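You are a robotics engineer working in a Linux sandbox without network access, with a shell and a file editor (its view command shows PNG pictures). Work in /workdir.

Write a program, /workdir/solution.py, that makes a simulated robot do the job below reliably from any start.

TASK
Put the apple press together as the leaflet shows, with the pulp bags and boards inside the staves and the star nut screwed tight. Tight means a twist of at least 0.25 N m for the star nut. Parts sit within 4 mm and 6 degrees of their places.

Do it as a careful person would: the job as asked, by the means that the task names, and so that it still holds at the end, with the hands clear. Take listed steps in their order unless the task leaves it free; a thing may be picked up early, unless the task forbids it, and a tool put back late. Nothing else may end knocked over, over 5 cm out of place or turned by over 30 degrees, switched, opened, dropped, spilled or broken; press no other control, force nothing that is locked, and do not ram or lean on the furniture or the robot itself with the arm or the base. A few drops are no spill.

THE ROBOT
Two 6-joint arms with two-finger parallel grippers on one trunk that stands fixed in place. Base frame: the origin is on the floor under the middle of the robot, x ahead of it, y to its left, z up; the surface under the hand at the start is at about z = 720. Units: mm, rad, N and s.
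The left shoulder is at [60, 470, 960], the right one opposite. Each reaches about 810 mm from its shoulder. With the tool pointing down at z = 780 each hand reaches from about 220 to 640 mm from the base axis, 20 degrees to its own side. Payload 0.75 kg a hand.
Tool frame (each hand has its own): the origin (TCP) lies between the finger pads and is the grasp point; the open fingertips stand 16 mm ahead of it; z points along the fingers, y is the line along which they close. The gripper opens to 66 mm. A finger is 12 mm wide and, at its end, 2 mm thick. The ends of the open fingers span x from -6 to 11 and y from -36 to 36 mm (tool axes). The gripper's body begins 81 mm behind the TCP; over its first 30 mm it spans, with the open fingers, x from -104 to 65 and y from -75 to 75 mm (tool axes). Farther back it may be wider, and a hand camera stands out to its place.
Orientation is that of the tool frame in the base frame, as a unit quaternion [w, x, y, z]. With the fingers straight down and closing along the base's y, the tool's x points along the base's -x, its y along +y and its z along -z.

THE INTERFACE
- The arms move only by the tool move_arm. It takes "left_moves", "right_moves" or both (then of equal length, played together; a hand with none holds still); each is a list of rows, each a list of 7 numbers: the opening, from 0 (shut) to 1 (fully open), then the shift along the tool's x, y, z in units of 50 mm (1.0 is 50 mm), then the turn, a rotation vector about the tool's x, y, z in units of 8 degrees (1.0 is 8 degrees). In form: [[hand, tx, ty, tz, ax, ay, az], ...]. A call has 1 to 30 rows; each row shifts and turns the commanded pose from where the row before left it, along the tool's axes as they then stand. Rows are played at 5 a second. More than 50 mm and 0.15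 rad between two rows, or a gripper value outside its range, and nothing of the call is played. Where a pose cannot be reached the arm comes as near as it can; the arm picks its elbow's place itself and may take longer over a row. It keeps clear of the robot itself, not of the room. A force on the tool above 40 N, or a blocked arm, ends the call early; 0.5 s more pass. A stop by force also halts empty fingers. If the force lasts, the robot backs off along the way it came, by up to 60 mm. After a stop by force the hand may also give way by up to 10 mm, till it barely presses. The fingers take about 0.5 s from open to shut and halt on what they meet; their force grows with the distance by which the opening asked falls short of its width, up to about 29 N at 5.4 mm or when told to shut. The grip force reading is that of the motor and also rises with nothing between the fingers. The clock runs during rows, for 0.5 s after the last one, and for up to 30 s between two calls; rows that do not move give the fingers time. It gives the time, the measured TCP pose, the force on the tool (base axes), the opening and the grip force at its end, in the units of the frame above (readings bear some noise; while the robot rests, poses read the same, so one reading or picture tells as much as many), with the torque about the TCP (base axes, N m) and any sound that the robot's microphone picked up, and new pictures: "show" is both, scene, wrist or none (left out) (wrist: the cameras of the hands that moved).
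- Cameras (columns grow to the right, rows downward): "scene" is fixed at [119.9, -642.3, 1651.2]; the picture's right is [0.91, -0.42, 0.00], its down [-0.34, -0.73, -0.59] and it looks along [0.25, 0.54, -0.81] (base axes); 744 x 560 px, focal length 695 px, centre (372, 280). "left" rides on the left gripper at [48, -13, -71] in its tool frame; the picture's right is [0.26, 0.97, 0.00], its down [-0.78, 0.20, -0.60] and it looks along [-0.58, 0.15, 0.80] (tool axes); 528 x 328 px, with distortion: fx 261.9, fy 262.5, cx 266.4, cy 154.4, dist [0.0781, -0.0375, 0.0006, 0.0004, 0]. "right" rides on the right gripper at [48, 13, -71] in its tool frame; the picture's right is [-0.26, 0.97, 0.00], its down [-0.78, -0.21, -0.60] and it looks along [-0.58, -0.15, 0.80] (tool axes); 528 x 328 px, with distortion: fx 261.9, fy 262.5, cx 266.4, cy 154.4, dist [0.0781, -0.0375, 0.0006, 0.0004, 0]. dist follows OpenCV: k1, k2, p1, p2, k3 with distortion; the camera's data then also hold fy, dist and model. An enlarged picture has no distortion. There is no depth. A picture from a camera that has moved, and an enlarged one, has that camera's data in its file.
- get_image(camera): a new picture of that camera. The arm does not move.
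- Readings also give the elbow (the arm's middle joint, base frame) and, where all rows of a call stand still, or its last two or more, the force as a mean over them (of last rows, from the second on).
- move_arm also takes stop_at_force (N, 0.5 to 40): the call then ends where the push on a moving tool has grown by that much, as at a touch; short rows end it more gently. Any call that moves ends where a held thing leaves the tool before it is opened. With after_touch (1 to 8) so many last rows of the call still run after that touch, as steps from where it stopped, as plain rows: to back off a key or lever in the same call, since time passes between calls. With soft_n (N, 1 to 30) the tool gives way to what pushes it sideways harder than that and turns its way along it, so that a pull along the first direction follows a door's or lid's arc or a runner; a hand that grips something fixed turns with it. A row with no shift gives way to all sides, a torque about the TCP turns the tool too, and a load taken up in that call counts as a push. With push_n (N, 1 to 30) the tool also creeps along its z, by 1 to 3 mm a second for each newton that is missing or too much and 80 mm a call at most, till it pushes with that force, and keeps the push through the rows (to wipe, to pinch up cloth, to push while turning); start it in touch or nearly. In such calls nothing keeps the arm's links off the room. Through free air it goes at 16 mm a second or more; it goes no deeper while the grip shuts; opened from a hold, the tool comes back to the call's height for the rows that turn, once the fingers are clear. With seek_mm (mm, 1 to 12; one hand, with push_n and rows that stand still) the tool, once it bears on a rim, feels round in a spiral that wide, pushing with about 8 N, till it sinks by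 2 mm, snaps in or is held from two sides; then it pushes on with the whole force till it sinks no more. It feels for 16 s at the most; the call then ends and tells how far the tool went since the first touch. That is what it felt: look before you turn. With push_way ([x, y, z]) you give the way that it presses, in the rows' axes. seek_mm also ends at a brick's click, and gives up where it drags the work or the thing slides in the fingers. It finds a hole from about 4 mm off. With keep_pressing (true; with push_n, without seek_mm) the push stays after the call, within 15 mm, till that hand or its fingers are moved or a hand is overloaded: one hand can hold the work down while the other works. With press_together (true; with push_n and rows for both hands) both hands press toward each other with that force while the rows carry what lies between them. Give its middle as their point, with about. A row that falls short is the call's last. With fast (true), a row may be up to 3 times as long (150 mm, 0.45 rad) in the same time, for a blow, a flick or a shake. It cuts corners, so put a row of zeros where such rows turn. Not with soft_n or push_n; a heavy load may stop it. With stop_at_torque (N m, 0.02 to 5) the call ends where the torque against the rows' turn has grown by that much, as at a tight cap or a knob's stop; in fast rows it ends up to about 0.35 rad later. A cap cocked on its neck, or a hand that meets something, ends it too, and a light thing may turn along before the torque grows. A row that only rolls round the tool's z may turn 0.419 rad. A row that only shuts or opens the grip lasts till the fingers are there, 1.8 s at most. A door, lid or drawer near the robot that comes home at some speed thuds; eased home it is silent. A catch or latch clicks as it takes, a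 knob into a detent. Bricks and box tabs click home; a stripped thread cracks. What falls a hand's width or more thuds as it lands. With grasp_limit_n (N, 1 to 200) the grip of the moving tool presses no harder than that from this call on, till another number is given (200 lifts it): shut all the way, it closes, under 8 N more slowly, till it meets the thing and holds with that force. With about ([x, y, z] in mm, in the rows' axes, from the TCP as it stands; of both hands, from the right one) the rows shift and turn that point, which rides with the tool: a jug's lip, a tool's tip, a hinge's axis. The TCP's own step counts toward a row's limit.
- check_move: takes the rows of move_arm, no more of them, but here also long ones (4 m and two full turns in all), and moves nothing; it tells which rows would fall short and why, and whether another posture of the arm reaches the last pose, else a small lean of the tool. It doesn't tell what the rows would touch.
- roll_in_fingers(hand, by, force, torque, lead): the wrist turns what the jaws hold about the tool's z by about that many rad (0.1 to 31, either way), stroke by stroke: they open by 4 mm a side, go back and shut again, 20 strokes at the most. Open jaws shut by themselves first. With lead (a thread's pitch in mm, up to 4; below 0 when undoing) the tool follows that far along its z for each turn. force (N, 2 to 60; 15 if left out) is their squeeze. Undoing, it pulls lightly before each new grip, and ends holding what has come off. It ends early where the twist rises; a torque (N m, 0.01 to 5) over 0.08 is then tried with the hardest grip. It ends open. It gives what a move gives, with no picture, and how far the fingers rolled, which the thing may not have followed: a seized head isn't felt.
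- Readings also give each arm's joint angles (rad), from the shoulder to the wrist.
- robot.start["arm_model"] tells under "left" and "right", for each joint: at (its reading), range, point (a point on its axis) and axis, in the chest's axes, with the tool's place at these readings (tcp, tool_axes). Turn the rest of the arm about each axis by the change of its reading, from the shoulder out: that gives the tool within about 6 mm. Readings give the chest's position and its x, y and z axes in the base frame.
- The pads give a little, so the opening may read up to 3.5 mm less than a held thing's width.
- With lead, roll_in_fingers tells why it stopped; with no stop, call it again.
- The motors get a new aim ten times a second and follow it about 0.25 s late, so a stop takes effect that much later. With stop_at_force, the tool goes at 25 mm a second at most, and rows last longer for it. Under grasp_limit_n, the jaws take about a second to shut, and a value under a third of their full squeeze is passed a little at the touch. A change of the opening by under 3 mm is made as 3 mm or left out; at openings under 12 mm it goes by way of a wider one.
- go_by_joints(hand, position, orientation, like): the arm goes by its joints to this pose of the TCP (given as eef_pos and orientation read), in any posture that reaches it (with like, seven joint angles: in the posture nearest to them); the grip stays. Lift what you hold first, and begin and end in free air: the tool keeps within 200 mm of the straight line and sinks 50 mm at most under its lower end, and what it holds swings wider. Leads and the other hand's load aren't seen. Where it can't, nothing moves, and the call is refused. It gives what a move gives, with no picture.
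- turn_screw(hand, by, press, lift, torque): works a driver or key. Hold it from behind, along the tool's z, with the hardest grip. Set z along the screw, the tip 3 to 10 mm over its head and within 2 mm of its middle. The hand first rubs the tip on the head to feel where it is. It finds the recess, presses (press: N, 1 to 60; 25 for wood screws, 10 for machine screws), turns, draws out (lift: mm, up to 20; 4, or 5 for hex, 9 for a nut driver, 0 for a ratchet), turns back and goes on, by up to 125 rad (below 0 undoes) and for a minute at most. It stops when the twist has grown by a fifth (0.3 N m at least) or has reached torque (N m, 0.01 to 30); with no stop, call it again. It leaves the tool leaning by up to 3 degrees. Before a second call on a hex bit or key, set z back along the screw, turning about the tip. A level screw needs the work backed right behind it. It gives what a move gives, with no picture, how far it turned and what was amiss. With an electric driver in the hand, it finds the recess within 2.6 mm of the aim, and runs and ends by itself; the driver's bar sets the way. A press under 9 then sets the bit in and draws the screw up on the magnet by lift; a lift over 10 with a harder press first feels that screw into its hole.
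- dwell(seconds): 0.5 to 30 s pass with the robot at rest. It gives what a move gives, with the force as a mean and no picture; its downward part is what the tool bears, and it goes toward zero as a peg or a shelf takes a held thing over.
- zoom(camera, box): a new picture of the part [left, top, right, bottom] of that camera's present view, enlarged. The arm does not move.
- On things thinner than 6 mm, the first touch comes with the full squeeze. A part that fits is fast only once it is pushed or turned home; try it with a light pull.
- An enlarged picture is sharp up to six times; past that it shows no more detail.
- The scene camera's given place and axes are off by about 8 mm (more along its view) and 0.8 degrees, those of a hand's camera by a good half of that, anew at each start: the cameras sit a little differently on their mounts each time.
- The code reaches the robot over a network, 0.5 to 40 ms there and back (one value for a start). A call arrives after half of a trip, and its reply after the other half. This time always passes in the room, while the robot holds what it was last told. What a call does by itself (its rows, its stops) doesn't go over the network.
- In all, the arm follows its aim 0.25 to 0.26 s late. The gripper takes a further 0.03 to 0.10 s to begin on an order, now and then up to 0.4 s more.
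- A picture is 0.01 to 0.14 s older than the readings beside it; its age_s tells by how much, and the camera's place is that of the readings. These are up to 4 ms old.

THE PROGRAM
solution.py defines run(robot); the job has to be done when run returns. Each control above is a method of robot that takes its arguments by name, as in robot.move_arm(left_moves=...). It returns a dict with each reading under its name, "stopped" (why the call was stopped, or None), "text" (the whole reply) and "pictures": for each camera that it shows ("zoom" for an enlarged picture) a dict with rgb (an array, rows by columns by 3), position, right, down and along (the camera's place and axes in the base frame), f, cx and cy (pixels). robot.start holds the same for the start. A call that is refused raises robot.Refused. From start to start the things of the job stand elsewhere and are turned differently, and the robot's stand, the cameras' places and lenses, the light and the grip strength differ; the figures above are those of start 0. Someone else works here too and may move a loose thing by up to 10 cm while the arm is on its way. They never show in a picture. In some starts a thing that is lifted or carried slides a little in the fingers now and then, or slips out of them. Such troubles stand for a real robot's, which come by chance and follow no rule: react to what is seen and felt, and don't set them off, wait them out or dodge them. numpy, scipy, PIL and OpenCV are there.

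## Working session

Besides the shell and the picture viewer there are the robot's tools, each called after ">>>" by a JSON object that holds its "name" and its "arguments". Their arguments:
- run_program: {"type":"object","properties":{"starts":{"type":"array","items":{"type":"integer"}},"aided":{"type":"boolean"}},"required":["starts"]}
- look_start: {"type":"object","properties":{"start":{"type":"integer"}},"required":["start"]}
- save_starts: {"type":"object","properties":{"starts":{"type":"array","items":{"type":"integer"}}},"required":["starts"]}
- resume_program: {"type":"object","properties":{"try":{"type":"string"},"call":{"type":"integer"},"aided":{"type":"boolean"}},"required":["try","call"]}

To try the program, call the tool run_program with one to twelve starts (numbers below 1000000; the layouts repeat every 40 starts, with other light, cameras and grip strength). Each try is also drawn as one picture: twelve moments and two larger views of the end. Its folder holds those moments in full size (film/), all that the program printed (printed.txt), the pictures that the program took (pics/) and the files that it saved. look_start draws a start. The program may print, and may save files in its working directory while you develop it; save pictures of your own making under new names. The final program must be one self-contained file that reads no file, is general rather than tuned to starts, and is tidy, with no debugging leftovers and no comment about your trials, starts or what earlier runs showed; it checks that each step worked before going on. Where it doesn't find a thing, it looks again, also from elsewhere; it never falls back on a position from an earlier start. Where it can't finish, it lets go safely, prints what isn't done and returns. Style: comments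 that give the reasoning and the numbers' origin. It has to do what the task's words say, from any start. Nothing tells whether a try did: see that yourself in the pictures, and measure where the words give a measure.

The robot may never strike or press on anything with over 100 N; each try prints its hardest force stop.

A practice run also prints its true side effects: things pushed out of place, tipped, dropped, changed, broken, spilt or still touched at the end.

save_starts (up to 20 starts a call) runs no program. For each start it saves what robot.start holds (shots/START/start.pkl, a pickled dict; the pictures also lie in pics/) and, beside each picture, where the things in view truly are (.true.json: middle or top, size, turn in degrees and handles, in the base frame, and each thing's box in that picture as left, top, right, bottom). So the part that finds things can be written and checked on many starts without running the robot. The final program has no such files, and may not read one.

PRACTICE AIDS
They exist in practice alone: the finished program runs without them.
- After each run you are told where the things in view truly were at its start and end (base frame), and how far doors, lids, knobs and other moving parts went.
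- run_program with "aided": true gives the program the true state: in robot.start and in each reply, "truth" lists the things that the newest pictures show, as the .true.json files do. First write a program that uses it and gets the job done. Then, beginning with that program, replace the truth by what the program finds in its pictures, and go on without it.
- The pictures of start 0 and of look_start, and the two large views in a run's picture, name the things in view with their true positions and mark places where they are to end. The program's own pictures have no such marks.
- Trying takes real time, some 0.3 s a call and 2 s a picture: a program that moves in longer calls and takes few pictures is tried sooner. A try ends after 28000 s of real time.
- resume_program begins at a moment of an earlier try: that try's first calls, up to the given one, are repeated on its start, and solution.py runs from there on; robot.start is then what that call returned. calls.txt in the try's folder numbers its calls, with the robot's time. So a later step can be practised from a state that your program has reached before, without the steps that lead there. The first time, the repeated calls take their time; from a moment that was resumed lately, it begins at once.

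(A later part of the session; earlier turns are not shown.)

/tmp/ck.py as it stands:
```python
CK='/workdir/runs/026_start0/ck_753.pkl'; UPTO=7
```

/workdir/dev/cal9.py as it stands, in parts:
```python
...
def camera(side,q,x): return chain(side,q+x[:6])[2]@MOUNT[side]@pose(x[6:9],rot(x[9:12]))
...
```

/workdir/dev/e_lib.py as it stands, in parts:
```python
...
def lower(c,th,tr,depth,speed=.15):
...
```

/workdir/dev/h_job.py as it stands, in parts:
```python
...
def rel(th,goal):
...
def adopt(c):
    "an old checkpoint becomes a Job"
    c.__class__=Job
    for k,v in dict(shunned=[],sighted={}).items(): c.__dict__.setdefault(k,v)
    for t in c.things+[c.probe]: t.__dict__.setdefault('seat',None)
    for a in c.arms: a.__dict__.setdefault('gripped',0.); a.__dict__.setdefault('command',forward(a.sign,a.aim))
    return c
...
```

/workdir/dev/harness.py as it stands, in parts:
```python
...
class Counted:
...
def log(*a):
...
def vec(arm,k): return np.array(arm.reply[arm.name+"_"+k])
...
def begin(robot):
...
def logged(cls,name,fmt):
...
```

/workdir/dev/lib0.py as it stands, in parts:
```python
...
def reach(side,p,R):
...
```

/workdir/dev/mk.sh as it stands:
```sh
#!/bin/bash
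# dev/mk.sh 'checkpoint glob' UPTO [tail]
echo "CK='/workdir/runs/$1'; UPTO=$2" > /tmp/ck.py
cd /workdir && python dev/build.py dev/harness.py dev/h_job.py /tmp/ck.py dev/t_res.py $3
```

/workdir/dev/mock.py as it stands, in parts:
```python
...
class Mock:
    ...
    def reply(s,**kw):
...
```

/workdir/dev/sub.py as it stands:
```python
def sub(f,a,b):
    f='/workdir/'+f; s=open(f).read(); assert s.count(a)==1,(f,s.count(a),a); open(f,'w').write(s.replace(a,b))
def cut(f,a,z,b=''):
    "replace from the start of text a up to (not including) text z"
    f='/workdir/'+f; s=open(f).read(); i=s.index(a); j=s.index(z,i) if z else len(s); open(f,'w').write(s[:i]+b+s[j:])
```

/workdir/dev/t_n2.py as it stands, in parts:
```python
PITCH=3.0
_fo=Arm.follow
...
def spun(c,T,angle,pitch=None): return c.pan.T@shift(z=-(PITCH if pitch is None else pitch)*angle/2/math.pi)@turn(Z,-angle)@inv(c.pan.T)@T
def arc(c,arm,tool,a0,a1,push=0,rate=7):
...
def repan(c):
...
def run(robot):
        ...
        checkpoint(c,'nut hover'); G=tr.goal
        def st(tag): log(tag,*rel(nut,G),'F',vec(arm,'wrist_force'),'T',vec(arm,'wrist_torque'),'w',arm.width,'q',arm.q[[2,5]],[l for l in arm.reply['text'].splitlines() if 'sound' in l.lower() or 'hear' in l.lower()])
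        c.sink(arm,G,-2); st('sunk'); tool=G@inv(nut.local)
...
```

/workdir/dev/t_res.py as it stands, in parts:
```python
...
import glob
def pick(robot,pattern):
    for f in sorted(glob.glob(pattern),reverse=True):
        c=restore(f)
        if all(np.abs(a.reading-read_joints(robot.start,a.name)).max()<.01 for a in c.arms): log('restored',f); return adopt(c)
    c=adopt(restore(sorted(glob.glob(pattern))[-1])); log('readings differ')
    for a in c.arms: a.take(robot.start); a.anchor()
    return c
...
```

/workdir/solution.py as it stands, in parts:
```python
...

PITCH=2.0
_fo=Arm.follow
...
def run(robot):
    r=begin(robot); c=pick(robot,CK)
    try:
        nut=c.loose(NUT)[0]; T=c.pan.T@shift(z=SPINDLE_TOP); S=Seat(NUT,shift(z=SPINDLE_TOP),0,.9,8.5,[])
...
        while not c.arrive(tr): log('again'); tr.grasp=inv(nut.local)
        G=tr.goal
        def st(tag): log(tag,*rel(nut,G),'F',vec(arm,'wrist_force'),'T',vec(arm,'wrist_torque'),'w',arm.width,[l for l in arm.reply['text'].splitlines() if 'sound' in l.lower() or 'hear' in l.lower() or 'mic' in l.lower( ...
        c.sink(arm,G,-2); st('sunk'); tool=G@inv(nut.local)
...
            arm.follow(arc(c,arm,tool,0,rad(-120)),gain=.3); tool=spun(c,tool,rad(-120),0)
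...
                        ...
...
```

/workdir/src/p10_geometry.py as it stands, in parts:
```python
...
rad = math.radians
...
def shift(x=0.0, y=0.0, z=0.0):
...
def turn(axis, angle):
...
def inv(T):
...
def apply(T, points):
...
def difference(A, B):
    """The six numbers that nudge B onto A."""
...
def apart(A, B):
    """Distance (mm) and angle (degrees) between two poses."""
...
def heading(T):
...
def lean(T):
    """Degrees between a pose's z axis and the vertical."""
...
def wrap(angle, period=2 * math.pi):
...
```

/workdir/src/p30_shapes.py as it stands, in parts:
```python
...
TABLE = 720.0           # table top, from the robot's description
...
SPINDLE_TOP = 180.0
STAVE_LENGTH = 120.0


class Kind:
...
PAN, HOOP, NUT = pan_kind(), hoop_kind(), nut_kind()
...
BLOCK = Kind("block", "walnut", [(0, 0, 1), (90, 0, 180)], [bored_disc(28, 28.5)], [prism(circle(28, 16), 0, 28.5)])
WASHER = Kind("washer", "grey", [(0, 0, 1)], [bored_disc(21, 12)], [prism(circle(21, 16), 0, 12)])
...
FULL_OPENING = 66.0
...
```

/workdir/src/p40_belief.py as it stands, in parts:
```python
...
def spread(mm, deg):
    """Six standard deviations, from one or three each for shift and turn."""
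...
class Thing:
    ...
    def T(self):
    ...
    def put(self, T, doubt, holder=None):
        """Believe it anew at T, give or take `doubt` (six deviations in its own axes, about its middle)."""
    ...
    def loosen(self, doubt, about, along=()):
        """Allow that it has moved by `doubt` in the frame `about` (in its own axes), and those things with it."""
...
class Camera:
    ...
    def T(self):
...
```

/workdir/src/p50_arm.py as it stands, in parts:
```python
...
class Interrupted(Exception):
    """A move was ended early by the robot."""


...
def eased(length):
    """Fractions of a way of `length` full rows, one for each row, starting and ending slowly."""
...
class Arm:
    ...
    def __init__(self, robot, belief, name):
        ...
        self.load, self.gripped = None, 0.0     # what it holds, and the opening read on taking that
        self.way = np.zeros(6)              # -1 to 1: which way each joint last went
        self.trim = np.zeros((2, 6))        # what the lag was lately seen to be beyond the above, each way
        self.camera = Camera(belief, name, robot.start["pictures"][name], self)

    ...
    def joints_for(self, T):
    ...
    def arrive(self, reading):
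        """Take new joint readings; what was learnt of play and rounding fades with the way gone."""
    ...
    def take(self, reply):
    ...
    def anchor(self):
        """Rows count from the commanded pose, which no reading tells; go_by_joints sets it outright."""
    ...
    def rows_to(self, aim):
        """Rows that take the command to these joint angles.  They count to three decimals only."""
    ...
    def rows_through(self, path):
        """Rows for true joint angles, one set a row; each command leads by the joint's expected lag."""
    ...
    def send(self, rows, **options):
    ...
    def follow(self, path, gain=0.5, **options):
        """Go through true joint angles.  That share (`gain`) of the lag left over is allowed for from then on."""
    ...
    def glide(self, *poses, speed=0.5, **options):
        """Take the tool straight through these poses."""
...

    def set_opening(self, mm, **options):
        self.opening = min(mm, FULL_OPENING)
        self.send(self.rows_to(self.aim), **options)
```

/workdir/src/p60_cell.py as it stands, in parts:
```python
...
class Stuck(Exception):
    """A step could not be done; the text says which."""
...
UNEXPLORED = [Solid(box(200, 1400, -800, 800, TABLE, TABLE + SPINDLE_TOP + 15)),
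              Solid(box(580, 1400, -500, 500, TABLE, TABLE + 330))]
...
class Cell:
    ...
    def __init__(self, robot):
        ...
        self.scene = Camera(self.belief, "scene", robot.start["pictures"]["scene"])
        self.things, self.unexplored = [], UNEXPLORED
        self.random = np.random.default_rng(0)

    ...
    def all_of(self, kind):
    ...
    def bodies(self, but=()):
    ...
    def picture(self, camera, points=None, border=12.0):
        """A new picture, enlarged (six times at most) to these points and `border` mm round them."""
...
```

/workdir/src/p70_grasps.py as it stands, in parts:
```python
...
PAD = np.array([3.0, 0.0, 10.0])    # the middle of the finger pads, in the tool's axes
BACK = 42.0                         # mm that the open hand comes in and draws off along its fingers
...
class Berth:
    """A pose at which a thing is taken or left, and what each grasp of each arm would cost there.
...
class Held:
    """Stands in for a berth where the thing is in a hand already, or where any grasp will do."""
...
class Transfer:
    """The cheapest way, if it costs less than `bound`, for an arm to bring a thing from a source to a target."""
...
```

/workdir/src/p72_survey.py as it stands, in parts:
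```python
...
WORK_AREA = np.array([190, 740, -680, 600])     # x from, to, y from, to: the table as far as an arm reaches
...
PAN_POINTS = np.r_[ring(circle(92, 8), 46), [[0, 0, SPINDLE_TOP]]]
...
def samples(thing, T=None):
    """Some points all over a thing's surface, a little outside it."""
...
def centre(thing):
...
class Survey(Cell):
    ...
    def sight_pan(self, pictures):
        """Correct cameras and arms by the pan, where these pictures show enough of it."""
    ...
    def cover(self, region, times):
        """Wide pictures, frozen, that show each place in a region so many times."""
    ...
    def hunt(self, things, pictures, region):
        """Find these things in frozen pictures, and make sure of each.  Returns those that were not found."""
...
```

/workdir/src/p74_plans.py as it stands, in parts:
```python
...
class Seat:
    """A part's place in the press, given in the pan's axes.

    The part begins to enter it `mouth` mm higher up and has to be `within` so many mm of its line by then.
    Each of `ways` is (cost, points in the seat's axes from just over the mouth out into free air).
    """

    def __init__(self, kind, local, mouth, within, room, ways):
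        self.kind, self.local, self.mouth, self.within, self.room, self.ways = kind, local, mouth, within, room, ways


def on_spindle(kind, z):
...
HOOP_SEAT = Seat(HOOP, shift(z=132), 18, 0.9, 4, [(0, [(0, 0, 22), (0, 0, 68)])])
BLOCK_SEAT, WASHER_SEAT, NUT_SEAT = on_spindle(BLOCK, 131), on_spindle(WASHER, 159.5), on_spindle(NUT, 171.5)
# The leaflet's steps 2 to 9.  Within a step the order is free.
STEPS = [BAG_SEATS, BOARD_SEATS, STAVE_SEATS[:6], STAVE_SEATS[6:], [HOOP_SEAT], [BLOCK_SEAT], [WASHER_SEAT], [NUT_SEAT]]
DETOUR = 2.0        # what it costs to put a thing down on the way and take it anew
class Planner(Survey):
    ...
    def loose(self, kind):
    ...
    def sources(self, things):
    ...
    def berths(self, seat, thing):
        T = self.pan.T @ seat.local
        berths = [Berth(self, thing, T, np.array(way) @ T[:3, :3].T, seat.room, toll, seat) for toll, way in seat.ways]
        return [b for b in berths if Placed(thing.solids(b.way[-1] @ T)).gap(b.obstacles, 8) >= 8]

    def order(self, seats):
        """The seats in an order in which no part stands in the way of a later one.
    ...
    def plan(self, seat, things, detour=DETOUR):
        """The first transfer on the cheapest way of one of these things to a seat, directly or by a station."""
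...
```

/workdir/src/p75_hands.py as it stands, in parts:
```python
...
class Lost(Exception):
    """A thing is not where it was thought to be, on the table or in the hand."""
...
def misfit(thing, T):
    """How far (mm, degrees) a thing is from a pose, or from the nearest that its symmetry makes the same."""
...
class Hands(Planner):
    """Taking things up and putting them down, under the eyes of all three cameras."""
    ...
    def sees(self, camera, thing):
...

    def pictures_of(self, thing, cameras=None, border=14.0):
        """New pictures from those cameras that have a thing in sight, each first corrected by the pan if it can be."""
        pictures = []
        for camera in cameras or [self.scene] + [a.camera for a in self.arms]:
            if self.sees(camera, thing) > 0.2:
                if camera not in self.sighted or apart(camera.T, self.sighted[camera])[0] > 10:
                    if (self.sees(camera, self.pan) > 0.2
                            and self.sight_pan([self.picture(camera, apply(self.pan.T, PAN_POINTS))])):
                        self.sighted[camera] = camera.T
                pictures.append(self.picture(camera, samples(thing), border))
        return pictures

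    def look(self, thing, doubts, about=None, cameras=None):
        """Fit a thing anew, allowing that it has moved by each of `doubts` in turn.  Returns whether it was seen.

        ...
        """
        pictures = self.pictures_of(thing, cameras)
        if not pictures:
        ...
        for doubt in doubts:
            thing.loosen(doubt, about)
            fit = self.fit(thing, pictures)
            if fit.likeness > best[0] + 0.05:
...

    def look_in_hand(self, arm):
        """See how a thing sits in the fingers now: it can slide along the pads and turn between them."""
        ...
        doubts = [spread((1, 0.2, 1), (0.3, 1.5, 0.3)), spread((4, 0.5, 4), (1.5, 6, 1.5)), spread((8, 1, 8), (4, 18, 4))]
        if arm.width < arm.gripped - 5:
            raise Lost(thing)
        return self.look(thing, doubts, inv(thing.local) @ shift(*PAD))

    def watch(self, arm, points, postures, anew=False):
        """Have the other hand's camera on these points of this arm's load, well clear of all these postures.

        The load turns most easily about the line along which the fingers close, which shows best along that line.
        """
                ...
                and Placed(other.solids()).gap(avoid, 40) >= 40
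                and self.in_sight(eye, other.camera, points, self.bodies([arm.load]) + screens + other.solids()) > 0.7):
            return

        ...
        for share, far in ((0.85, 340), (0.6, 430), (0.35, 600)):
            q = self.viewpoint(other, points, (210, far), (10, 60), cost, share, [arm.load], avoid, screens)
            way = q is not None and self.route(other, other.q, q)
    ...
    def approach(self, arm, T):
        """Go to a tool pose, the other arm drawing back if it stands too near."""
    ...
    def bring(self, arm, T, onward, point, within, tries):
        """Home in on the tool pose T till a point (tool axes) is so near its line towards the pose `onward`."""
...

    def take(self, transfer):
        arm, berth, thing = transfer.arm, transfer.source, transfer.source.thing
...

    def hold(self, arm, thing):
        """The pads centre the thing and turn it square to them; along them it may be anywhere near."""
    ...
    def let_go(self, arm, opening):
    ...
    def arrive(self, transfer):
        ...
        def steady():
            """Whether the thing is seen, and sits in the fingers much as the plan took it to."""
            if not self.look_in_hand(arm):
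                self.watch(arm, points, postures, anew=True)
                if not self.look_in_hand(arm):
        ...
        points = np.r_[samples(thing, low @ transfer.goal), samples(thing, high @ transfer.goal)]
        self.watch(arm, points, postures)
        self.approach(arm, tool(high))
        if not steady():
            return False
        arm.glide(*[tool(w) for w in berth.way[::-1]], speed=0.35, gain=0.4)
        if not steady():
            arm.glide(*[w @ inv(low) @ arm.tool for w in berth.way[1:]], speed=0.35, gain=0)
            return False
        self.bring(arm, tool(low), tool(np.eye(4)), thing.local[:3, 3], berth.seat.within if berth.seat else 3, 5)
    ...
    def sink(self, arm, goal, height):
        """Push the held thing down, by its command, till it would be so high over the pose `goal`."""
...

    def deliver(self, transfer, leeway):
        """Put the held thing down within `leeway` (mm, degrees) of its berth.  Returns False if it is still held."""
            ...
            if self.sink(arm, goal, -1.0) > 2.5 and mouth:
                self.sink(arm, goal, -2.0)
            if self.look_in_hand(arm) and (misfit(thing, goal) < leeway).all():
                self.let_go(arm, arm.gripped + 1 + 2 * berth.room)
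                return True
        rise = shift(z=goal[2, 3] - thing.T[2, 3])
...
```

```bash
cd /workdir
cat > /tmp/e.py <<'E'
exec(open('/workdir/dev/sub.py').read())
sub('src/p50_arm.py','''        self.way = np.zeros(6)
        self.aim = self.reading''','''        self.way = np.zeros(6)
        self.trim -= self.trim.mean(0)      # what both ways share is the command's drift, which ends here
        self.aim = self.reading''')
E
python /tmp/e.py
cat > dev/t_n3.py <<'E'
exec(open('/workdir/dev/t_n2.py').read().split('def run')[0].replace('PITCH=3.0','PITCH=2.0'))
def run(robot):
    r=begin(robot); c=pick(robot,CK)
    try:
        nut=c.loose(NUT)[0]; T=c.pan.T@shift(z=SPINDLE_TOP); S=Seat(NUT,shift(z=SPINDLE_TOP),0,.9,8.5,[])
        tr=Transfer(c.arms,[(c.sources([nut])[0],Berth(c,nut,T,[(0,0,4.5),(0,0,30)],8.5,0,S,rad(120)))]); arm=tr.arm; c.take(tr)
        while not c.arrive(tr): log('again'); tr.grasp=inv(nut.local)
        G=tr.goal
        def st(tag): log(tag,*rel(nut,G),'F',vec(arm,'wrist_force'),'T',vec(arm,'wrist_torque'),'w',arm.width,[l for l in arm.reply['text'].splitlines() if 'sound' in l.lower() or 'hear' in l.lower() or 'mic' in l.lower()])
        c.sink(arm,G,-2); st('sunk'); tool=G@inv(nut.local)
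        arm.follow(arc(c,arm,tool,0,rad(120),2),gain=0); st('turn')
        c.look_in_hand(arm); st('look'); nut.put(nut.T,spread(1,1)); arm.load=None; nut.seat=S; grasp=inv(nut.T)@arm.tool@np.eye(4); tool=spun(c,tool,rad(120))
        arm.set_opening(66); stopped=False
        for n in range(16):
            arm.follow(arc(c,arm,tool,0,rad(-120)),gain=.3); tool=spun(c,tool,rad(-120),0)
            arm.set_opening(0); arm.send(arm.rows_to(arm.aim)); q0=arm.reading
            if not stopped:
                try: arm.send(arm.rows_through(arc(c,arm,tool,0,rad(120),1)),stop_at_torque=.3); st('turn %d'%n)
                except Interrupted as e:
                    log(arm.reply['text']); st('STOPPED'); d=difference(arm.tool,tool); a=-d[5]; log('turned',math.degrees(a)); stopped=True; repan(c)
                    for k in range(12):
                        if a>rad(122): break
                        arm.follow(arc(c,arm,tool,a,a+rad(4),1),gain=0); a+=rad(4); st('more %.0f got %.1f'%(math.degrees(a),-math.degrees(difference(arm.tool,tool)[5])))
                        if k%3==2: repan(c)
                    arm.set_opening(66); repan(c); c.look(nut,[spread(3,(1,1,25))]); st('NUT'); break
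            tool=spun(c,tool,rad(120)); arm.set_opening(66); nut.put(nut.T@shift(z=-PITCH/3),spread(1,(1,1,3)))
        arm.glide(arm.tool@shift(z=-50))
    except Exception: log(traceback.format_exc()); print('FAILED',traceback.format_exc().splitlines()[-1])
E
sed -i 's/^exec(open.*$//' dev/t_n3.py; python - <<'E'
a=open('/workdir/dev/t_n2.py').read().split('def run')[0].replace('PITCH=3.0','PITCH=2.0'); f='/workdir/dev/t_n3.py'; s=open(f).read(); open(f,'w').write(a+s)
E
sed -i "s/^def pick(robot,pattern):/def pick(robot,pattern):/" dev/t_res.py
dev/mk.sh '026_start0/ck_753.pkl' 7 "dev/t_n3.py"
```

```text
2392 lines
```

>>> {"name": "resume_program", "arguments": {"try": "026_start0", "call": 753}}

```text
start 0: the program ran to its end; ended at 1014 s after 15 calls; force stops 0; side effects: none; picture: runs/034_start0/film.png
truly, at the start (base frame, mm): apple press pan middle [442.0, -40.0, 810.0], turned -90.0 degrees; oak stave middle [329.0, 339.0, 789.0], turned -88.0 degrees; oak stave middle [330.0, 295.0, 789.0], turned -88.0 degrees; oak stave middle [332.0, 251.0, 789.0], turned -88.0 degrees; oak stave middle [334.0, 207.0, 789.0], turned -88.0 degrees; oak stave middle [335.0, 163.0, 789.0], turned -88.0 degrees; oak stave middle [337.0, 119.0, 789.0], turned -88.0 degrees; oak stave middle [391.0, 341.0, 789.0], turned -88.0 degrees; oak stave middle [392.0, 297.0, 789.0], turned -88.0 degrees; oak stave middle [394.0, 253.0, 789.0], turned -88.0 degrees; oak stave middle [396.0, 209.0, 789.0], turned -88.0 degrees; oak stave middle [397.0, 165.0, 789.0], turned -88.0 degrees; oak stave middle [399.0, 121.0, 789.0], turned -88.0 degrees; basket hoop middle [513.0, 311.0, 751.0], turned 115.0 degrees; pulp bag middle [328.0, -243.0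, 771.0], turned -90.0 degrees; half-round pressing board middle [521.0, -243.0, 737.0], turned -90.0 degrees
truly, at the end (base frame, mm): apple press pan middle [442.0, -40.0, 810.0], turned -90.0 degrees; oak stave middle [542.0, 59.0, 725.0], turned 64.0 degrees; oak stave middle [401.0, -10.0, 810.0], turned 60.0 degrees; oak stave middle [400.0, -99.0, 777.0], turned 59.0 degrees; oak stave middle [453.0, 21.0, 810.0], turned 180.0 degrees; oak stave middle [505.0, -70.0, 810.0], turned -120.0 degrees; oak stave middle [513.0, -40.0, 810.0], turned -90.0 degrees; oak stave middle [505.0, -10.0, 810.0], turned -61.0 degrees; oak stave middle [422.0, 13.0, 810.0], turned -150.0 degrees; oak stave middle [424.0, -90.0, 810.0], turned -30.0 degrees; oak stave middle [392.0, -40.0, 810.0], turned 90.0 degrees; oak stave middle [453.0, -101.0, 810.0], turned -179.0 degrees; oak stave middle [483.0, -93.0, 810.0], turned -150.0 degrees; basket hoop middle [450.0, -39.0, 875.0], turned 87.0 degrees; pulp bag middle [425.0, -42.0, 792.0], turned 90.0 degrees; half-round pressing board middle [481.0, -41.0, 843.0], turned -90.0 degrees
FAILED <run_path>.Interrupted: stopped in row 7 (right hand): the held thing left the tool; the commanded pose is now the measured one
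```

```bash
cd /workdir && d=$(ls -d runs/* | tail -1); echo $d; grep -v ' fit \|follow' $d/log.txt | cut -c1-175
```

```text
runs/034_start0
 753   994 readings differ
 761  1003 bring (tool axes) [ 0.33 -0.15 -0.12] -> [ 0.33 -0.15 -0.12] 0
 764  1008 bring (tool axes) [ 0.47 -3.03  0.72] -> [ 0.43 -1.2   0.53] 2
 767  1013 STOP move_arm stopped in row 7 (right hand): the held thing left the tool; the commanded pose is now the measured one
 768  1014 Traceback (most recent call last):
  File "solution.py", line 2370, in run
    tr=Transfer(c.arms,[(c.sources([nut])[0],Berth(c,nut,T,[(0,0,4.5),(0,0,30)],8.5,0,S,rad(120)))]); arm=tr.arm; c.take(tr)
                                                                                                                  ~~~~~~^^^^
  File "solution.py", line 2277, in g
    r=f(self,*a,**k); log(name,*fmt(self,r,*a,**k)); return r
  File "solution.py", line 2076, in take
    arm.glide(*[w @ arm.tool for w in berth.way], speed=0.35)
    ~~~~~~~~~^^^^^^^^^^^^^^^^^^^^^^^^^^^^^^^^^^^^^^^^^^^^^^^^
  File "solution.py", line 1066, in glide
    ~~~~~~~~~~~^^^^^^^^^^^^^^^^^^^^^^^^^^^^^^^^^^^^^^^^^^^^^^^^^^^^^^^^^^^^^^^^^^^^^^^^^^^^^^^^^^
  File "solution.py", line 2357, in _logfo
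    ~~~^^^^^^^^^^^^
    self.send(self.rows_through(path), **options)
    ~~~~~~~~~^^^^^^^^^^^^^^^^^^^^^^^^^^^^^^^^^^^^
  File "solution.py", line 1037, in send
    raise Interrupted(why)
<run_path>.Interrupted: stopped in row 7 (right hand): the held thing left the tool; the commanded pose is now the measured one
```

```bash
cd /workdir && cat runs/034_start0/log.txt | head -14 | cut -c1-170; python -c "
from PIL import Image
im=Image.open('runs/034_start0/film.png'); im.crop((0,600,1280,1000)).save('/tmp/v.png')"
```

```text
 753   994 readings differ
 757  1002     follow r 22 miss [ 0 -1  6  0 -2  1] lead [-2 -3  0 -4 -1  3] way [-1.  1.  1. -1. -1.  1.] q [ 0.44  0.44  2.05 -0.78  0.83  2.19]
 760     0   fit 1 nut slr like 0.58 score 0.74 col 0.62 n 357 surp 3.1 moved [0.38 0.13 0.16] [-0.42  0.18  0.32]
 761  1003     follow r 3 miss [-1  0  0  0 -1 -1] lead [-3 -2  0 -4  0  1] way [-1.  1. -1. -1. -1.  1.] q [ 0.43  0.48  2.06 -0.82  0.8   2.22]
 761  1003 bring (tool axes) [ 0.33 -0.15 -0.12] -> [ 0.33 -0.15 -0.12] 0
 762  1005     follow r 4 miss [ 0  0 -4  0 -1  0] lead [-2 -2 -4 -4 -1  1] way [-1.  1. -1. -1. -1.  1.] q [ 0.39  0.54  2.06 -0.88  0.75  2.26]
 763  1006     follow r 6 miss [ 0  0 -4  0 -2  3] lead [-3 -2 -6 -4 -2  4] way [-1.  1. -1. -1. -1.  1.] q [ 0.39  0.54  2.06 -0.88  0.75  2.26]
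 764  1008     follow r 6 miss [ 0  0 -3  3  2 -2] lead [-3 -2 -7  0  1  0] way [-1.  1. -1. -1. -1.  1.] q [ 0.39  0.54  2.06 -0.88  0.74  2.26]
 764  1008 bring (tool axes) [ 0.47 -3.03  0.72] -> [ 0.43 -1.2   0.53] 2
 767  1013 STOP move_arm stopped in row 7 (right hand): the held thing left the tool; the commanded pose is now the measured one
 768  1014 Traceback (most recent call last):
  File "solution.py", line 2370, in run
    tr=Transfer(c.arms,[(c.sources([nut])[0],Berth(c,nut,T,[(0,0,4.5),(0,0,30)],8.5,0,S,rad(120)))]); arm=tr.arm; c.take(tr)
                                                                                                                  ~~~~~~^^^^
```

View /tmp/v.png

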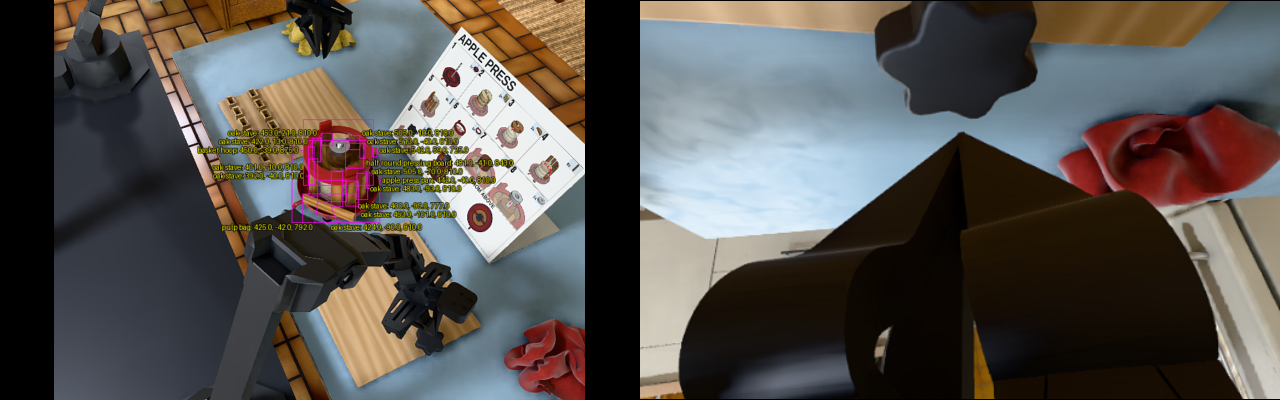

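```bash
cd /workdir && cat > /tmp/e.py <<'E'
exec(open('/workdir/dev/sub.py').read())
sub('src/p50_arm.py','''    """A move was ended early by the robot."""
''','''    """A move of this arm was ended early by the robot."""

    def __init__(self, arm, why):
        super().__init__(why)
        self.arm = arm
''')
sub('src/p50_arm.py','raise Interrupted(why)','raise Interrupted(self, why)')
sub('src/p50_arm.py','''    def set_opening(self, mm, **options):
        self.opening = min(mm, FULL_OPENING)
        self.send(self.rows_to(self.aim), **options)
''','''    def set_opening(self, mm):
        self.opening = min(mm, FULL_OPENING)
        self.send(self.rows_to(self.aim))

    def pinch(self, width):
        """Shut the fingers.  Returns whether they hold something that wide (they give, so it reads a little less)."""
        self.opening = 0
        self.send(self.rows_to(self.aim) * 3)
        return -5 < self.width - width < 3

    @property
    def dropped(self):
        return self.load is not None and self.width < self.gripped - 5
''')
# seats
sub('src/p74_plans.py','''    Each of `ways` is (cost, points in the seat's axes from just over the mouth out into free air).
    """

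    def __init__(self, kind, local, mouth, within, room, ways):
        self.kind, self.local, self.mouth, self.within, self.room, self.ways = kind, local, mouth, within, room, ways
''','''    Each of `ways` is (cost, points in the seat's axes from just over the mouth out into free air), and each
    of `strokes` is (cost, angle by which the part is turned there before it is let go).
    """

    def __init__(self, kind, local, mouth, within, room, ways, strokes=((0, 0),)):
        self.kind, self.local, self.mouth, self.within, self.room = kind, local, mouth, within, room
        self.ways, self.strokes = ways, strokes
''')
sub('src/p74_plans.py','''BLOCK_SEAT, WASHER_SEAT, NUT_SEAT = on_spindle(BLOCK, 131), on_spindle(WASHER, 159.5), on_spindle(NUT, 171.5)
''','''BLOCK_SEAT, WASHER_SEAT = on_spindle(BLOCK, 131), on_spindle(WASHER, 159.5)
# The nut is first set on the spindle's top.  It is turned by whole sixths, so that the grip is the same each time.
STROKES = [(0, rad(120)), (0.8, rad(60))]
NUT_SEAT = Seat(NUT, shift(z=SPINDLE_TOP - 1), 0, 0.9, 8.5, [(0, [(0, 0, 5.5), (0, 0, 30)])], STROKES)
''')
sub('src/p74_plans.py','''        berths = [Berth(self, thing, T, np.array(way) @ T[:3, :3].T, seat.room, toll, seat) for toll, way in seat.ways]
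''','''        berths = [Berth(self, thing, T, np.array(way) @ T[:3, :3].T, seat.room, toll + extra, seat, stroke)
                  for toll, way in seat.ways for extra, stroke in seat.strokes]
''')
sub('src/p30_shapes.py','STAVE_LENGTH = 120.0\n','STAVE_LENGTH = 120.0\nPITCH = 2.0             # of the spindle\'s thread\n')
# hands
sub('src/p75_hands.py','''                if camera not in self.sighted or apart(camera.T, self.sighted[camera])[0] > 10:
                    if (self.sees(camera, self.pan) > 0.2
                            and self.sight_pan([self.picture(camera, apply(self.pan.T, PAN_POINTS))])):
                        self.sighted[camera] = camera.T
''','''                fresh = camera in self.sighted and apart(camera.T, self.sighted[camera])[0] < 10
                if (thing is not self.pan and not fresh and self.sees(camera, self.pan) > 0.2
                        and self.sight_pan([self.picture(camera, apply(self.pan.T, PAN_POINTS))])):
                    self.sighted[camera] = camera.T
''')
sub('src/p75_hands.py','''            thing.loosen(doubt, about)
            fit''','''            thing.loosen(doubt, about, [t for t in self.things if t.seat and thing is self.pan])
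            fit''')
sub('src/p75_hands.py','''        if arm.width < arm.gripped - 5:
            raise Lost(thing)
        return self.look(thing, doubts, inv(thing.local) @ shift(*PAD))
''','''        if arm.dropped:
            raise Lost(thing)
        return self.look(thing, doubts, inv(thing.local) @ shift(*PAD))

    def check_pan(self):
        """The pan stands free, so it may have been shifted with all that is in it."""
        if not self.look(self.pan, [spread((mm, mm, 0), (0, 0, mm / 2)) for mm in (0.15, 3, 14)]):
            raise Lost(self.pan)
        self.sighted.update({c: c.T for c in self.cameras if self.sees(c, self.pan) > 0.2})
''')
sub('src/p75_hands.py','''    def pictures_of(self, thing, cameras=None, border=14.0):''','''    def pictures_of(self, thing):''')
sub('src/p75_hands.py','''        for camera in cameras or [self.scene] + [a.camera for a in self.arms]:''','''        for camera in self.cameras:''')
sub('src/p75_hands.py','''self.picture(camera, samples(thing), border))''','''self.picture(camera, samples(thing), 14))''')
sub('src/p75_hands.py','''def look(self, thing, doubts, about=None, cameras=None):''','''def look(self, thing, doubts, about=None):''')
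sub('src/p75_hands.py','''self.pictures_of(thing, cameras)''','''self.pictures_of(thing)''')
sub('src/p60_cell.py','''        self.things, self.unexplored = [], UNEXPLORED
''','''        self.cameras = [self.scene] + [arm.camera for arm in self.arms]
        self.things, self.unexplored = [], UNEXPLORED
''')
cut('src/p75_hands.py','    def take(self, transfer):','    def hold(','''    def reach(self, transfer):
        """Bring the open fingers round a thing.  Returns False if it is no longer where the plan took it to be."""
        arm, thing = transfer.arm, transfer.source.thing
        opening = min(transfer.width + 2 * transfer.source.room, FULL_OPENING)
        if abs(arm.opening - opening) > 3:
            arm.set_opening(opening)
        arm.anchor()
        self.approach(arm, thing.T @ transfer.grasp @ shift(z=-BACK))
        planned = thing.T
        if not self.look(thing, [spread((1, 1, 0.3), (0.3, 0.3, 1)), spread((6, 6, 1), (1, 1, 8))]):
            raise Lost(thing)
        if (np.array(apart(thing.T, planned)) > (6, 8)).any():
            return False
        tool = thing.T @ transfer.grasp
        # The hand is put in line while its fingertips are still short of the thing, and once more round it.
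        for short, within in ((26, 1.5), (0, 2.0)):
            arm.glide(tool @ shift(z=-short), speed=0.35)
            self.bring(arm, tool @ shift(z=-short), tool @ shift(z=10), PAD, within, 3)
        return True

    def take(self, transfer):
        arm, berth, thing = transfer.arm, transfer.source, transfer.source.thing
        if not self.reach(transfer):
            return False
        if not arm.pinch(transfer.width):
            self.let_go(arm, transfer.width + 2 * berth.room)
            raise Lost(thing)
        self.hold(arm, thing)
        arm.glide(*[w @ arm.tool for w in berth.way], speed=0.35)
        return True

''')
sub('src/p75_hands.py','''        self.watch(arm, points, postures)
        self.approach(arm, tool(high))
        if not steady():
''','''        self.watch(arm, points, postures)
        planned = self.pan.T
        self.check_pan()
        if (np.array(apart(self.pan.T, planned)) > (0.8, 0.8)).any():
            return False
        self.approach(arm, tool(high))
        if not steady():
''')
sub('src/p75_hands.py','''    def deliver(self, transfer, leeway):''','''    def wound(self, T, angle):
        """A pose turned clockwise about the spindle, following its thread."""
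        return self.pan.T @ shift(z=-PITCH * angle / (2 * math.pi)) @ turn(Z, -angle) @ inv(self.pan.T) @ T

    def wind(self, arm, T, angle, **options):
        """Take the tool from pose T round the spindle, 7 degrees a row."""
        poses = [self.wound(T, angle * share) for share in eased(abs(angle) / rad(7))]
        arm.follow(list(arm.joints_for(np.array(poses))), **options)

    def deliver(self, transfer, leeway):''')
sub('src/p75_hands.py','''                self.sink(arm, goal, -2.0)
''','''                self.sink(arm, goal, -2.0)
            if berth.stroke:
                self.wind(arm, shift(z=-2) @ goal @ inv(thing.local), berth.stroke, gain=0)
''')
sub('dev/h_job.py',"dict(shunned=[],sighted={})","dict(shunned=[],sighted={},cameras=[c.scene]+[a.camera for a in c.arms])")
E
python /tmp/e.py
cat > src/p90_job.py <<'E'


# --------------------------------------------------------------------- job

NUT_DOWN = 171.5        # the washer's top, over the table
TWIST = 0.35            # N m.  The task asks 0.25; the stop counts only what is beyond the joints' friction.


class Job(Hands):
    """The leaflet's steps, each part checked in its place before the next."""

    def held(self):
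        return [arm.load for arm in self.arms if arm.load]

    def find_again(self, thing):
        """Look for a thing that was moved or has fallen: near where it was, then all over the table."""
        x, y, _ = centre(thing)
        arm = thing.holder
        thing.put(thing.T, spread(1, 1))
        thing.seat = None
        self.things.remove(thing)
        if arm:
            arm.load = None
            self.let_go(arm, arm.gripped + 8)
        near = np.clip([x - 140, x + 140, y - 140, y + 140], WORK_AREA[[0, 0, 2, 2]], WORK_AREA[[1, 1, 3, 3]])
        for region in (near, WORK_AREA):
            if not self.hunt([thing], self.cover(region, 3), region):
                return
        raise Stuck(f"a {thing.kind.name} was lost")

    def attempt(self, step, *arguments):
        """Try a step.  If it is cut short, make sure again of where things are and return None."""
        try:
            try:
                return step(*arguments)
            except Interrupted as stop:
                arm = stop.arm
                if arm.dropped:
                    raise Lost(arm.load)
                if arm.load:
                    arm.glide(shift(z=25) @ arm.tool, gain=0)
                else:
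                    self.let_go(arm, arm.width + 8)
        except Lost as lost:
            self.find_again(lost.thing)
        return None

    def move_once(self, seat, things, detour, leeway):
        """One transfer towards a seat.  Returns the thing if it was put down, else None."""
        transfer = self.plan(seat, self.held() or things, detour)
        thing = transfer.source.thing
        if not (thing.holder or self.take(transfer)):
            return None
        if not self.deliver(transfer, leeway if transfer.target.seat else (10, 2.5)):
            return None
        if not self.look(thing, [spread(0.5, 0.5), spread(4, 4), spread(8, 12)]):
            raise Lost(thing)
        if transfer.target.seat and (misfit(thing, transfer.goal) < leeway + 0.5).all():
            thing.seat = seat
        return thing

    def fill(self, seat):
        things, detour = self.loose(seat.kind), DETOUR
        for attempt in range(12):
            # The task allows 4 mm and 6 degrees; at first, half of that is kept for what the cameras may miss.
            thing = self.attempt(self.move_once, seat, things, detour, np.array([2.0, 3.2]) * (1 + attempt / 15))
            if thing and thing.seat:
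                return
            if thing:
                things, detour = [thing], 3 * detour
        raise Stuck(f"a {seat.kind.name} would not go into its place")

    # The nut.

    def follow_nut(self, nut):
        """See how far round and down the nut is.  Returns its height over the washer."""
        self.check_pan()
        if not self.look(nut, [spread((0.2, 0.2, 0.5), (0.2, 0.2, 3)), spread((1, 1, 2), (2, 2, 15))]):
            raise Lost(nut)
        return nut.T[2, 3] - TABLE - NUT_DOWN

    def screw(self, nut):
        """Stroke by stroke, with the hand leaning as far as its reach demands.  Returns whether the nut got tight."""
        berths = [Berth(self, nut, nut.T, [], 8.5, toll, stroke=stroke) for toll, stroke in STROKES]
        grip = Transfer(self.arms, [(berth, Held(nut, berth.grasps)) for berth in berths])
        if not grip:
            raise Stuck("no hand can turn the nut")
        arm, stroke, tight = grip.arm, grip.source.stroke, False
        self.watch(arm, samples(nut), [arm.joints_for(self.wound(nut.T @ grip.grasp, stroke * share))
                                       for share in (0.5, 0, 0.25, 0.75, 1)], nut)
        if not self.reach(grip):
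            return False
        start = nut.T
        # The thread is 4 1/4 turns long.  A nut that has slipped round is taken anew.
        for _ in range(round(6 * 2 * math.pi / stroke)):
            height, tool = self.follow_nut(nut), nut.T @ grip.grasp
            if apart(arm.tool, tool)[1] > 8 or apart(nut.T, start)[1] > 15 or not arm.pinch(grip.width):
                break
            try:
                self.wind(arm, shift(z=-1) @ tool, stroke, gain=0, stop_at_torque=TWIST)
            except Interrupted as stop:
                tight = "torque" in str(stop) and height < 3.5
            turned = wrap(heading(tool @ inv(arm.tool)) - stroke / 2) + stroke / 2
            nut.put(self.wound(nut.T, turned) @ turn(Z, stroke), spread((0.5, 0.5, 1), (0.5, 0.5, 2)))
            arm.set_opening(FULL_OPENING)
            if turned < stroke - rad(6) or tight:
                break
            self.wind(arm, shift(z=-PITCH * stroke / (2 * math.pi)) @ self.wound(tool, stroke), -stroke, gain=0.3)
        self.let_go(arm, FULL_OPENING)
        return tight

    def tighten(self):
        for _ in range(8):
            nut = self.all_of(NUT)[0]
            if not nut.seat:
                self.fill(NUT_SEAT)
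            if self.attempt(self.screw, nut):
                return
        raise Stuck("the nut would not come tight")

    def work(self):
        for step in STEPS:
            for seat in self.order([s for s in step if all(t.seat is not s for t in self.things)]):
                self.fill(seat)
        self.tighten()
E
cat > /tmp/e.py <<'E'
exec(open('/workdir/dev/sub.py').read())
sub('src/p75_hands.py','def watch(self, arm, points, postures, anew=False):','def watch(self, arm, points, postures, thing, anew=False):')
sub('src/p75_hands.py','''on these points of this arm's load, well clear of all these postures.

        The load turns''','''on these points of a thing, well clear of these postures of this arm.

        A held thing turns''')
sub('src/p75_hands.py','self.bodies([arm.load]) + screens','self.bodies([thing]) + screens')
sub('src/p75_hands.py','cost, share, [arm.load], avoid','cost, share, [thing], avoid')
sub('src/p75_hands.py','self.watch(arm, points, postures, anew=True)','self.watch(arm, points, postures, thing, anew=True)')
sub('src/p75_hands.py','        self.watch(arm, points, postures)\n','        self.watch(arm, points, postures, thing)\n')
E
python /tmp/e.py
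cat >> dev/h_job.py <<'E'
def sounds(arm): return [l for l in arm.reply['text'].splitlines() if 'sound' in l.lower() or 'hear' in l.lower()]
logged(Job,'follow_nut',lambda s,r,nut:(r,'yaw',math.degrees(heading(nut.T)),'lean',lean(nut.T),'pan',s.pan.T[:2,3],math.degrees(heading(s.pan.T))))
logged(Job,'screw',lambda s,r,nut:(r,))
_wi=Hands.wind
def _logwi(s,arm,T,a,**k):
    try: _wi(s,arm,T,a,**k)
    finally: log('wind %.0f got %.1f'%(math.degrees(a),math.degrees(heading(T@inv(arm.tool)))),'F',vec(arm,'wrist_force'),'T',vec(arm,'wrist_torque'),'w',float(arm.width),sounds(arm))
Hands.wind=_logwi
_cg=Counted.__getattr__
def _cget(s,k):
    f=_cg(s,k)
    def g(**kw):
        r=f(**kw); x=[l for l in r.get('text','').splitlines() if 'sound' in l.lower() or 'heard' in l.lower()]
        if x: log('SOUND',x)
        return r
    return g
Counted.__getattr__=_cget
E
cat > dev/t_n4.py <<'E'
def run(robot):
    r=begin(robot); c=pick(robot,CK)
    try:
        c.fill(NUT_SEAT); nut=c.all_of(NUT)[0]; c.tighten(); c.follow_nut(nut)
        # explore: how does the twist grow from here?
        berth=Berth(c,nut,nut.T,[],8.5,0,stroke=rad(60)); g=Transfer(c.arms,[(berth,Held(nut,berth.grasps))]); arm=g.arm; c.reach(g); arm.pinch(49); tool=nut.T@g.grasp
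        log('T0',vec(arm,'wrist_torque'))
        for k in range(14):
            c.wind(arm,c.wound(tool,rad(4*k)),rad(4),gain=0)
            if k%3==2: c.check_pan(); log('pan',c.pan.T[:2,3],math.degrees(heading(c.pan.T)))
        arm.set_opening(66); nut.put(c.wound(nut.T,rad(20)),spread(1,(1,1,15))); c.follow_nut(nut); c.let_go(arm,66)
    except Exception: log(traceback.format_exc()); print('FAILED',traceback.format_exc().splitlines()[-1])
E
dev/mk.sh '026_start0/ck_753.pkl' 7 "dev/t_n4.py"
```

```text
2497 lines
```

>>> {"name": "resume_program", "arguments": {"try": "026_start0", "call": 753}}

```text
start 0: the program ran to its end; ended at 1041 s after 37 calls; force stops 1, the hardest at 40 N; side effects: none; picture: runs/035_start0/film.png
truly, at the start (base frame, mm): apple press pan middle [442.0, -40.0, 810.0], turned -90.0 degrees; oak stave middle [329.0, 339.0, 789.0], turned -88.0 degrees; oak stave middle [330.0, 295.0, 789.0], turned -88.0 degrees; oak stave middle [332.0, 251.0, 789.0], turned -88.0 degrees; oak stave middle [334.0, 207.0, 789.0], turned -88.0 degrees; oak stave middle [335.0, 163.0, 789.0], turned -88.0 degrees; oak stave middle [337.0, 119.0, 789.0], turned -88.0 degrees; oak stave middle [391.0, 341.0, 789.0], turned -88.0 degrees; oak stave middle [392.0, 297.0, 789.0], turned -88.0 degrees; oak stave middle [394.0, 253.0, 789.0], turned -88.0 degrees; oak stave middle [396.0, 209.0, 789.0], turned -88.0 degrees; oak stave middle [397.0, 165.0, 789.0], turned -88.0 degrees; oak stave middle [399.0, 121.0, 789.0], turned -88.0 degrees; basket hoop middle [513.0, 311.0, 751.0], turned 115.0 degrees; pulp bag middle [328.0, -243.0, 771.0], turned -90.0 degrees; half-round pressing board middle [521.0, -243.0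, 737.0], turned -90.0 degrees
truly, at the end (base frame, mm): apple press pan middle [442.0, -40.0, 810.0], turned -90.0 degrees; oak stave middle [542.0, 59.0, 725.0], turned 64.0 degrees; oak stave middle [401.0, -10.0, 810.0], turned 60.0 degrees; oak stave middle [400.0, -99.0, 777.0], turned 58.0 degrees; oak stave middle [453.0, 21.0, 810.0], turned 180.0 degrees; oak stave middle [505.0, -70.0, 810.0], turned -120.0 degrees; oak stave middle [513.0, -40.0, 810.0], turned -90.0 degrees; oak stave middle [505.0, -10.0, 810.0], turned -61.0 degrees; oak stave middle [422.0, 13.0, 810.0], turned -150.0 degrees; oak stave middle [424.0, -90.0, 810.0], turned -30.0 degrees; oak stave middle [392.0, -40.0, 810.0], turned 90.0 degrees; oak stave middle [453.0, -101.0, 810.0], turned -179.0 degrees; oak stave middle [483.0, -93.0, 810.0], turned -149.0 degrees; basket hoop middle [450.0, -39.0, 875.0], turned 87.0 degrees; pulp bag middle [425.0, -42.0, 792.0], turned 90.0 degrees; half-round pressing board middle [481.0, -41.0, 843.0], turned -90.0 degrees
FAILED <run_path>.Interrupted: stopped in row 6 (right hand): the force on the tool passed its limit at 40 N (the readings are from after the stop) (hand on the other arm); the commanded pose is now the measured one
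```

```bash
cd /workdir && d=$(ls -d runs/* | tail -1); echo $d; grep -v ' fit \|wind -' $d/log.txt | cut -c1-165
```

```text
runs/035_start0
 753   994 readings differ
 755   996 plan nut0 right [ 440.06 -432.46  742.15] -> nut0 [449.3  -39.53 899.4 ] cost 0.46 tilt 32 w 49.00 way [ 0.03 -0.02 30.  ]
 762  1004 bring (tool axes) [-0.54 -0.88 -0.19] -> [-0.54 -0.88 -0.19] 0
 764  1008 bring (tool axes) [ 0.06 -3.06  0.81] -> [-0.12 -1.82  0.43] 1
 766  1011 take True width 48.90 of 49.00
 778  1028 bring (tool axes) [-2.56 -1.11 -0.81] -> [0.78 0.34 1.19] 3
 778  1028 arrive True off [0.27 0.2  4.08] [0.34 0.04 0.11] grasp off 1.7 mm 0.5 deg
 779  1030 sink -1.00 off [-0.12 -1.09  1.66] [0.02 0.1  0.02] F [ 1.5 -0.6  6.4]
 780  1034 wind 120 got 119.6 F [-4.9 -8.6  2.8] T [ 0.02 -0.14  0.09] w 48.90 []
 785  1038 deliver True off [ 0.18 -0.62  1.52] [   1.99   -1.32 -119.37]
 788     0 LOST nut [449.87 -39.18 914.91] 
 789  1040 STOP move_arm stopped in row 6 (right hand): the force on the tool passed its limit at 40 N (the readings are from after the stop) (hand on the other arm)
 790  1041 Traceback (most recent call last):
  File "solution.py", line 2240, in attempt
    return step(*arguments)
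  File "solution.py", line 2262, in move_once
    raise Lost(thing)
<run_path>.Lost: <<run_path>.Thing object at 0x7f34a63b3cd0>

During handling of the above exception, another exception occurred:

Traceback (most recent call last):
  File "solution.py", line 2489, in run
    c.fill(NUT_SEAT); nut=c.all_of(NUT)[0]; c.tighten(); c.follow_nut(nut)
    ~~~~~~^^^^^^^^^^
  File "solution.py", line 2428, in _logfill
    _fill(s,seat); th=[t for t in s.things if t.seat is seat][0]
    ~~~~~^^^^^^^^
  File "solution.py", line 2271, in fill
    thing = self.attempt(self.move_once, seat, things, detour, np.array([2.0, 3.2]) * (1 + attempt / 15))
  File "solution.py", line 2250, in attempt
    self.find_again(lost.thing)
    ~~~~~~~~~~~~~~~^^^^^^^^^^^^
  File "solution.py", line 2432, in _logfa
    def _logfa(s,th): log('LOST',th.kind.name,centre(th),'held' if th.holder else ''); _fa(s,th); log('FOUND',th.kind.name,centre(th),'lean',lean(th.T))
                                                                                       ~~~^^^^^^
  File "solution.py", line 2232, in find_again
    if not self.hunt([thing], self.cover(region, 3), region):
                              ~~~~~~~~~~^^^^^^^^^^^
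  File "solution.py", line 2398, in _savecover
    r=_cover(self,*a); os.makedirs('dbg',exist_ok=True); log('cover',len(r))
  File "solution.py", line 1633, in cover
    self.go(arm, q)
    ~~~~~~~^^^^^^^^
  File "solution.py", line 1197, in go
    arm.follow(arm.through(way))
    ~~~~~~~~~~^^^^^^^^^^^^^^^^^^
  File "solution.py", line 1047, in follow
    self.send(self.rows_through(path), **options)
    ~~~~~~~~~^^^^^^^^^^^^^^^^^^^^^^^^^^^^^^^^^^^^
  File "solution.py", line 1042, in send
    raise Interrupted(self, why)
<run_path>.Interrupted: stopped in row 6 (right hand): the force on the tool passed its limit at 40 N (the readings are from after the stop) (hand on the other arm);
```

```bash
cd /workdir && grep ' fit ' runs/035_start0/log.txt | tail -9 | cut -c1-150; python dev/dv.py 035_start0 '0783*,0788*' 3 0.6 >/dev/null; python -c "
from PIL import Image
a=Image.open('/tmp/v.png'); im=Image.open('runs/035_start0/film.png').crop((0,600,1280,1000)); M=Image.new('RGB',(1280,400+min(a.size[1],600))); M.paste(im,(0,0)); M.paste(a,(0,400)); M.save('/tmp/v.png')"
```

```text
 768     0   fit 2 pan s like 0.64 score 0.76 col 0.90 n 373 surp 1.0 moved [-0.05 -0.02 -0.01] [ 0.    0.   -0.04]
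 772     0   fit 3 nut lr like 0.52 score 0.72 col 0.73 n 324 surp 3.4 moved [2.87 0.23 0.33] [ 0.04  0.05 -0.15]
 775     0   fit 4 nut lr like 0.52 score 0.73 col 0.73 n 317 surp 1.7 moved [ 0.02 -0.02 -0.  ] [-0.07  0.04  0.01]
 783     0   fit 5 nut slr like 0.45 score 0.71 col 0.46 n 325 surp 3.0 moved [-0.68  0.36 -0.33] [0.99 2.17 0.22]
 783     0   fit 6 nut slr like 0.46 score 0.72 col 0.45 n 325 surp 2.5 moved [-0.69  0.33 -0.35] [0.92 2.22 0.32]
 783     0   fit 7 nut slr like 0.46 score 0.72 col 0.45 n 324 surp 2.4 moved [-0.7   0.32 -0.36] [0.87 2.28 0.36]
 788     0   fit 8 nut slr like 0.23 score 0.58 col 0.67 n 406 surp 2.6 moved [-0.48 -0.55 -0.75] [-1.15 -1.29  0.38]
 788     0   fit 9 nut slr like 0.24 score 0.58 col 0.67 n 407 surp 2.0 moved [-0.45 -0.59 -0.87] [-1.29 -1.44  0.36]
 788     0   fit 10 nut slr like 0.24 score 0.58 col 0.68 n 406 surp 2.0 moved [-0.43 -0.6  -0.88] [-1.3  -1.49  0.37]
```

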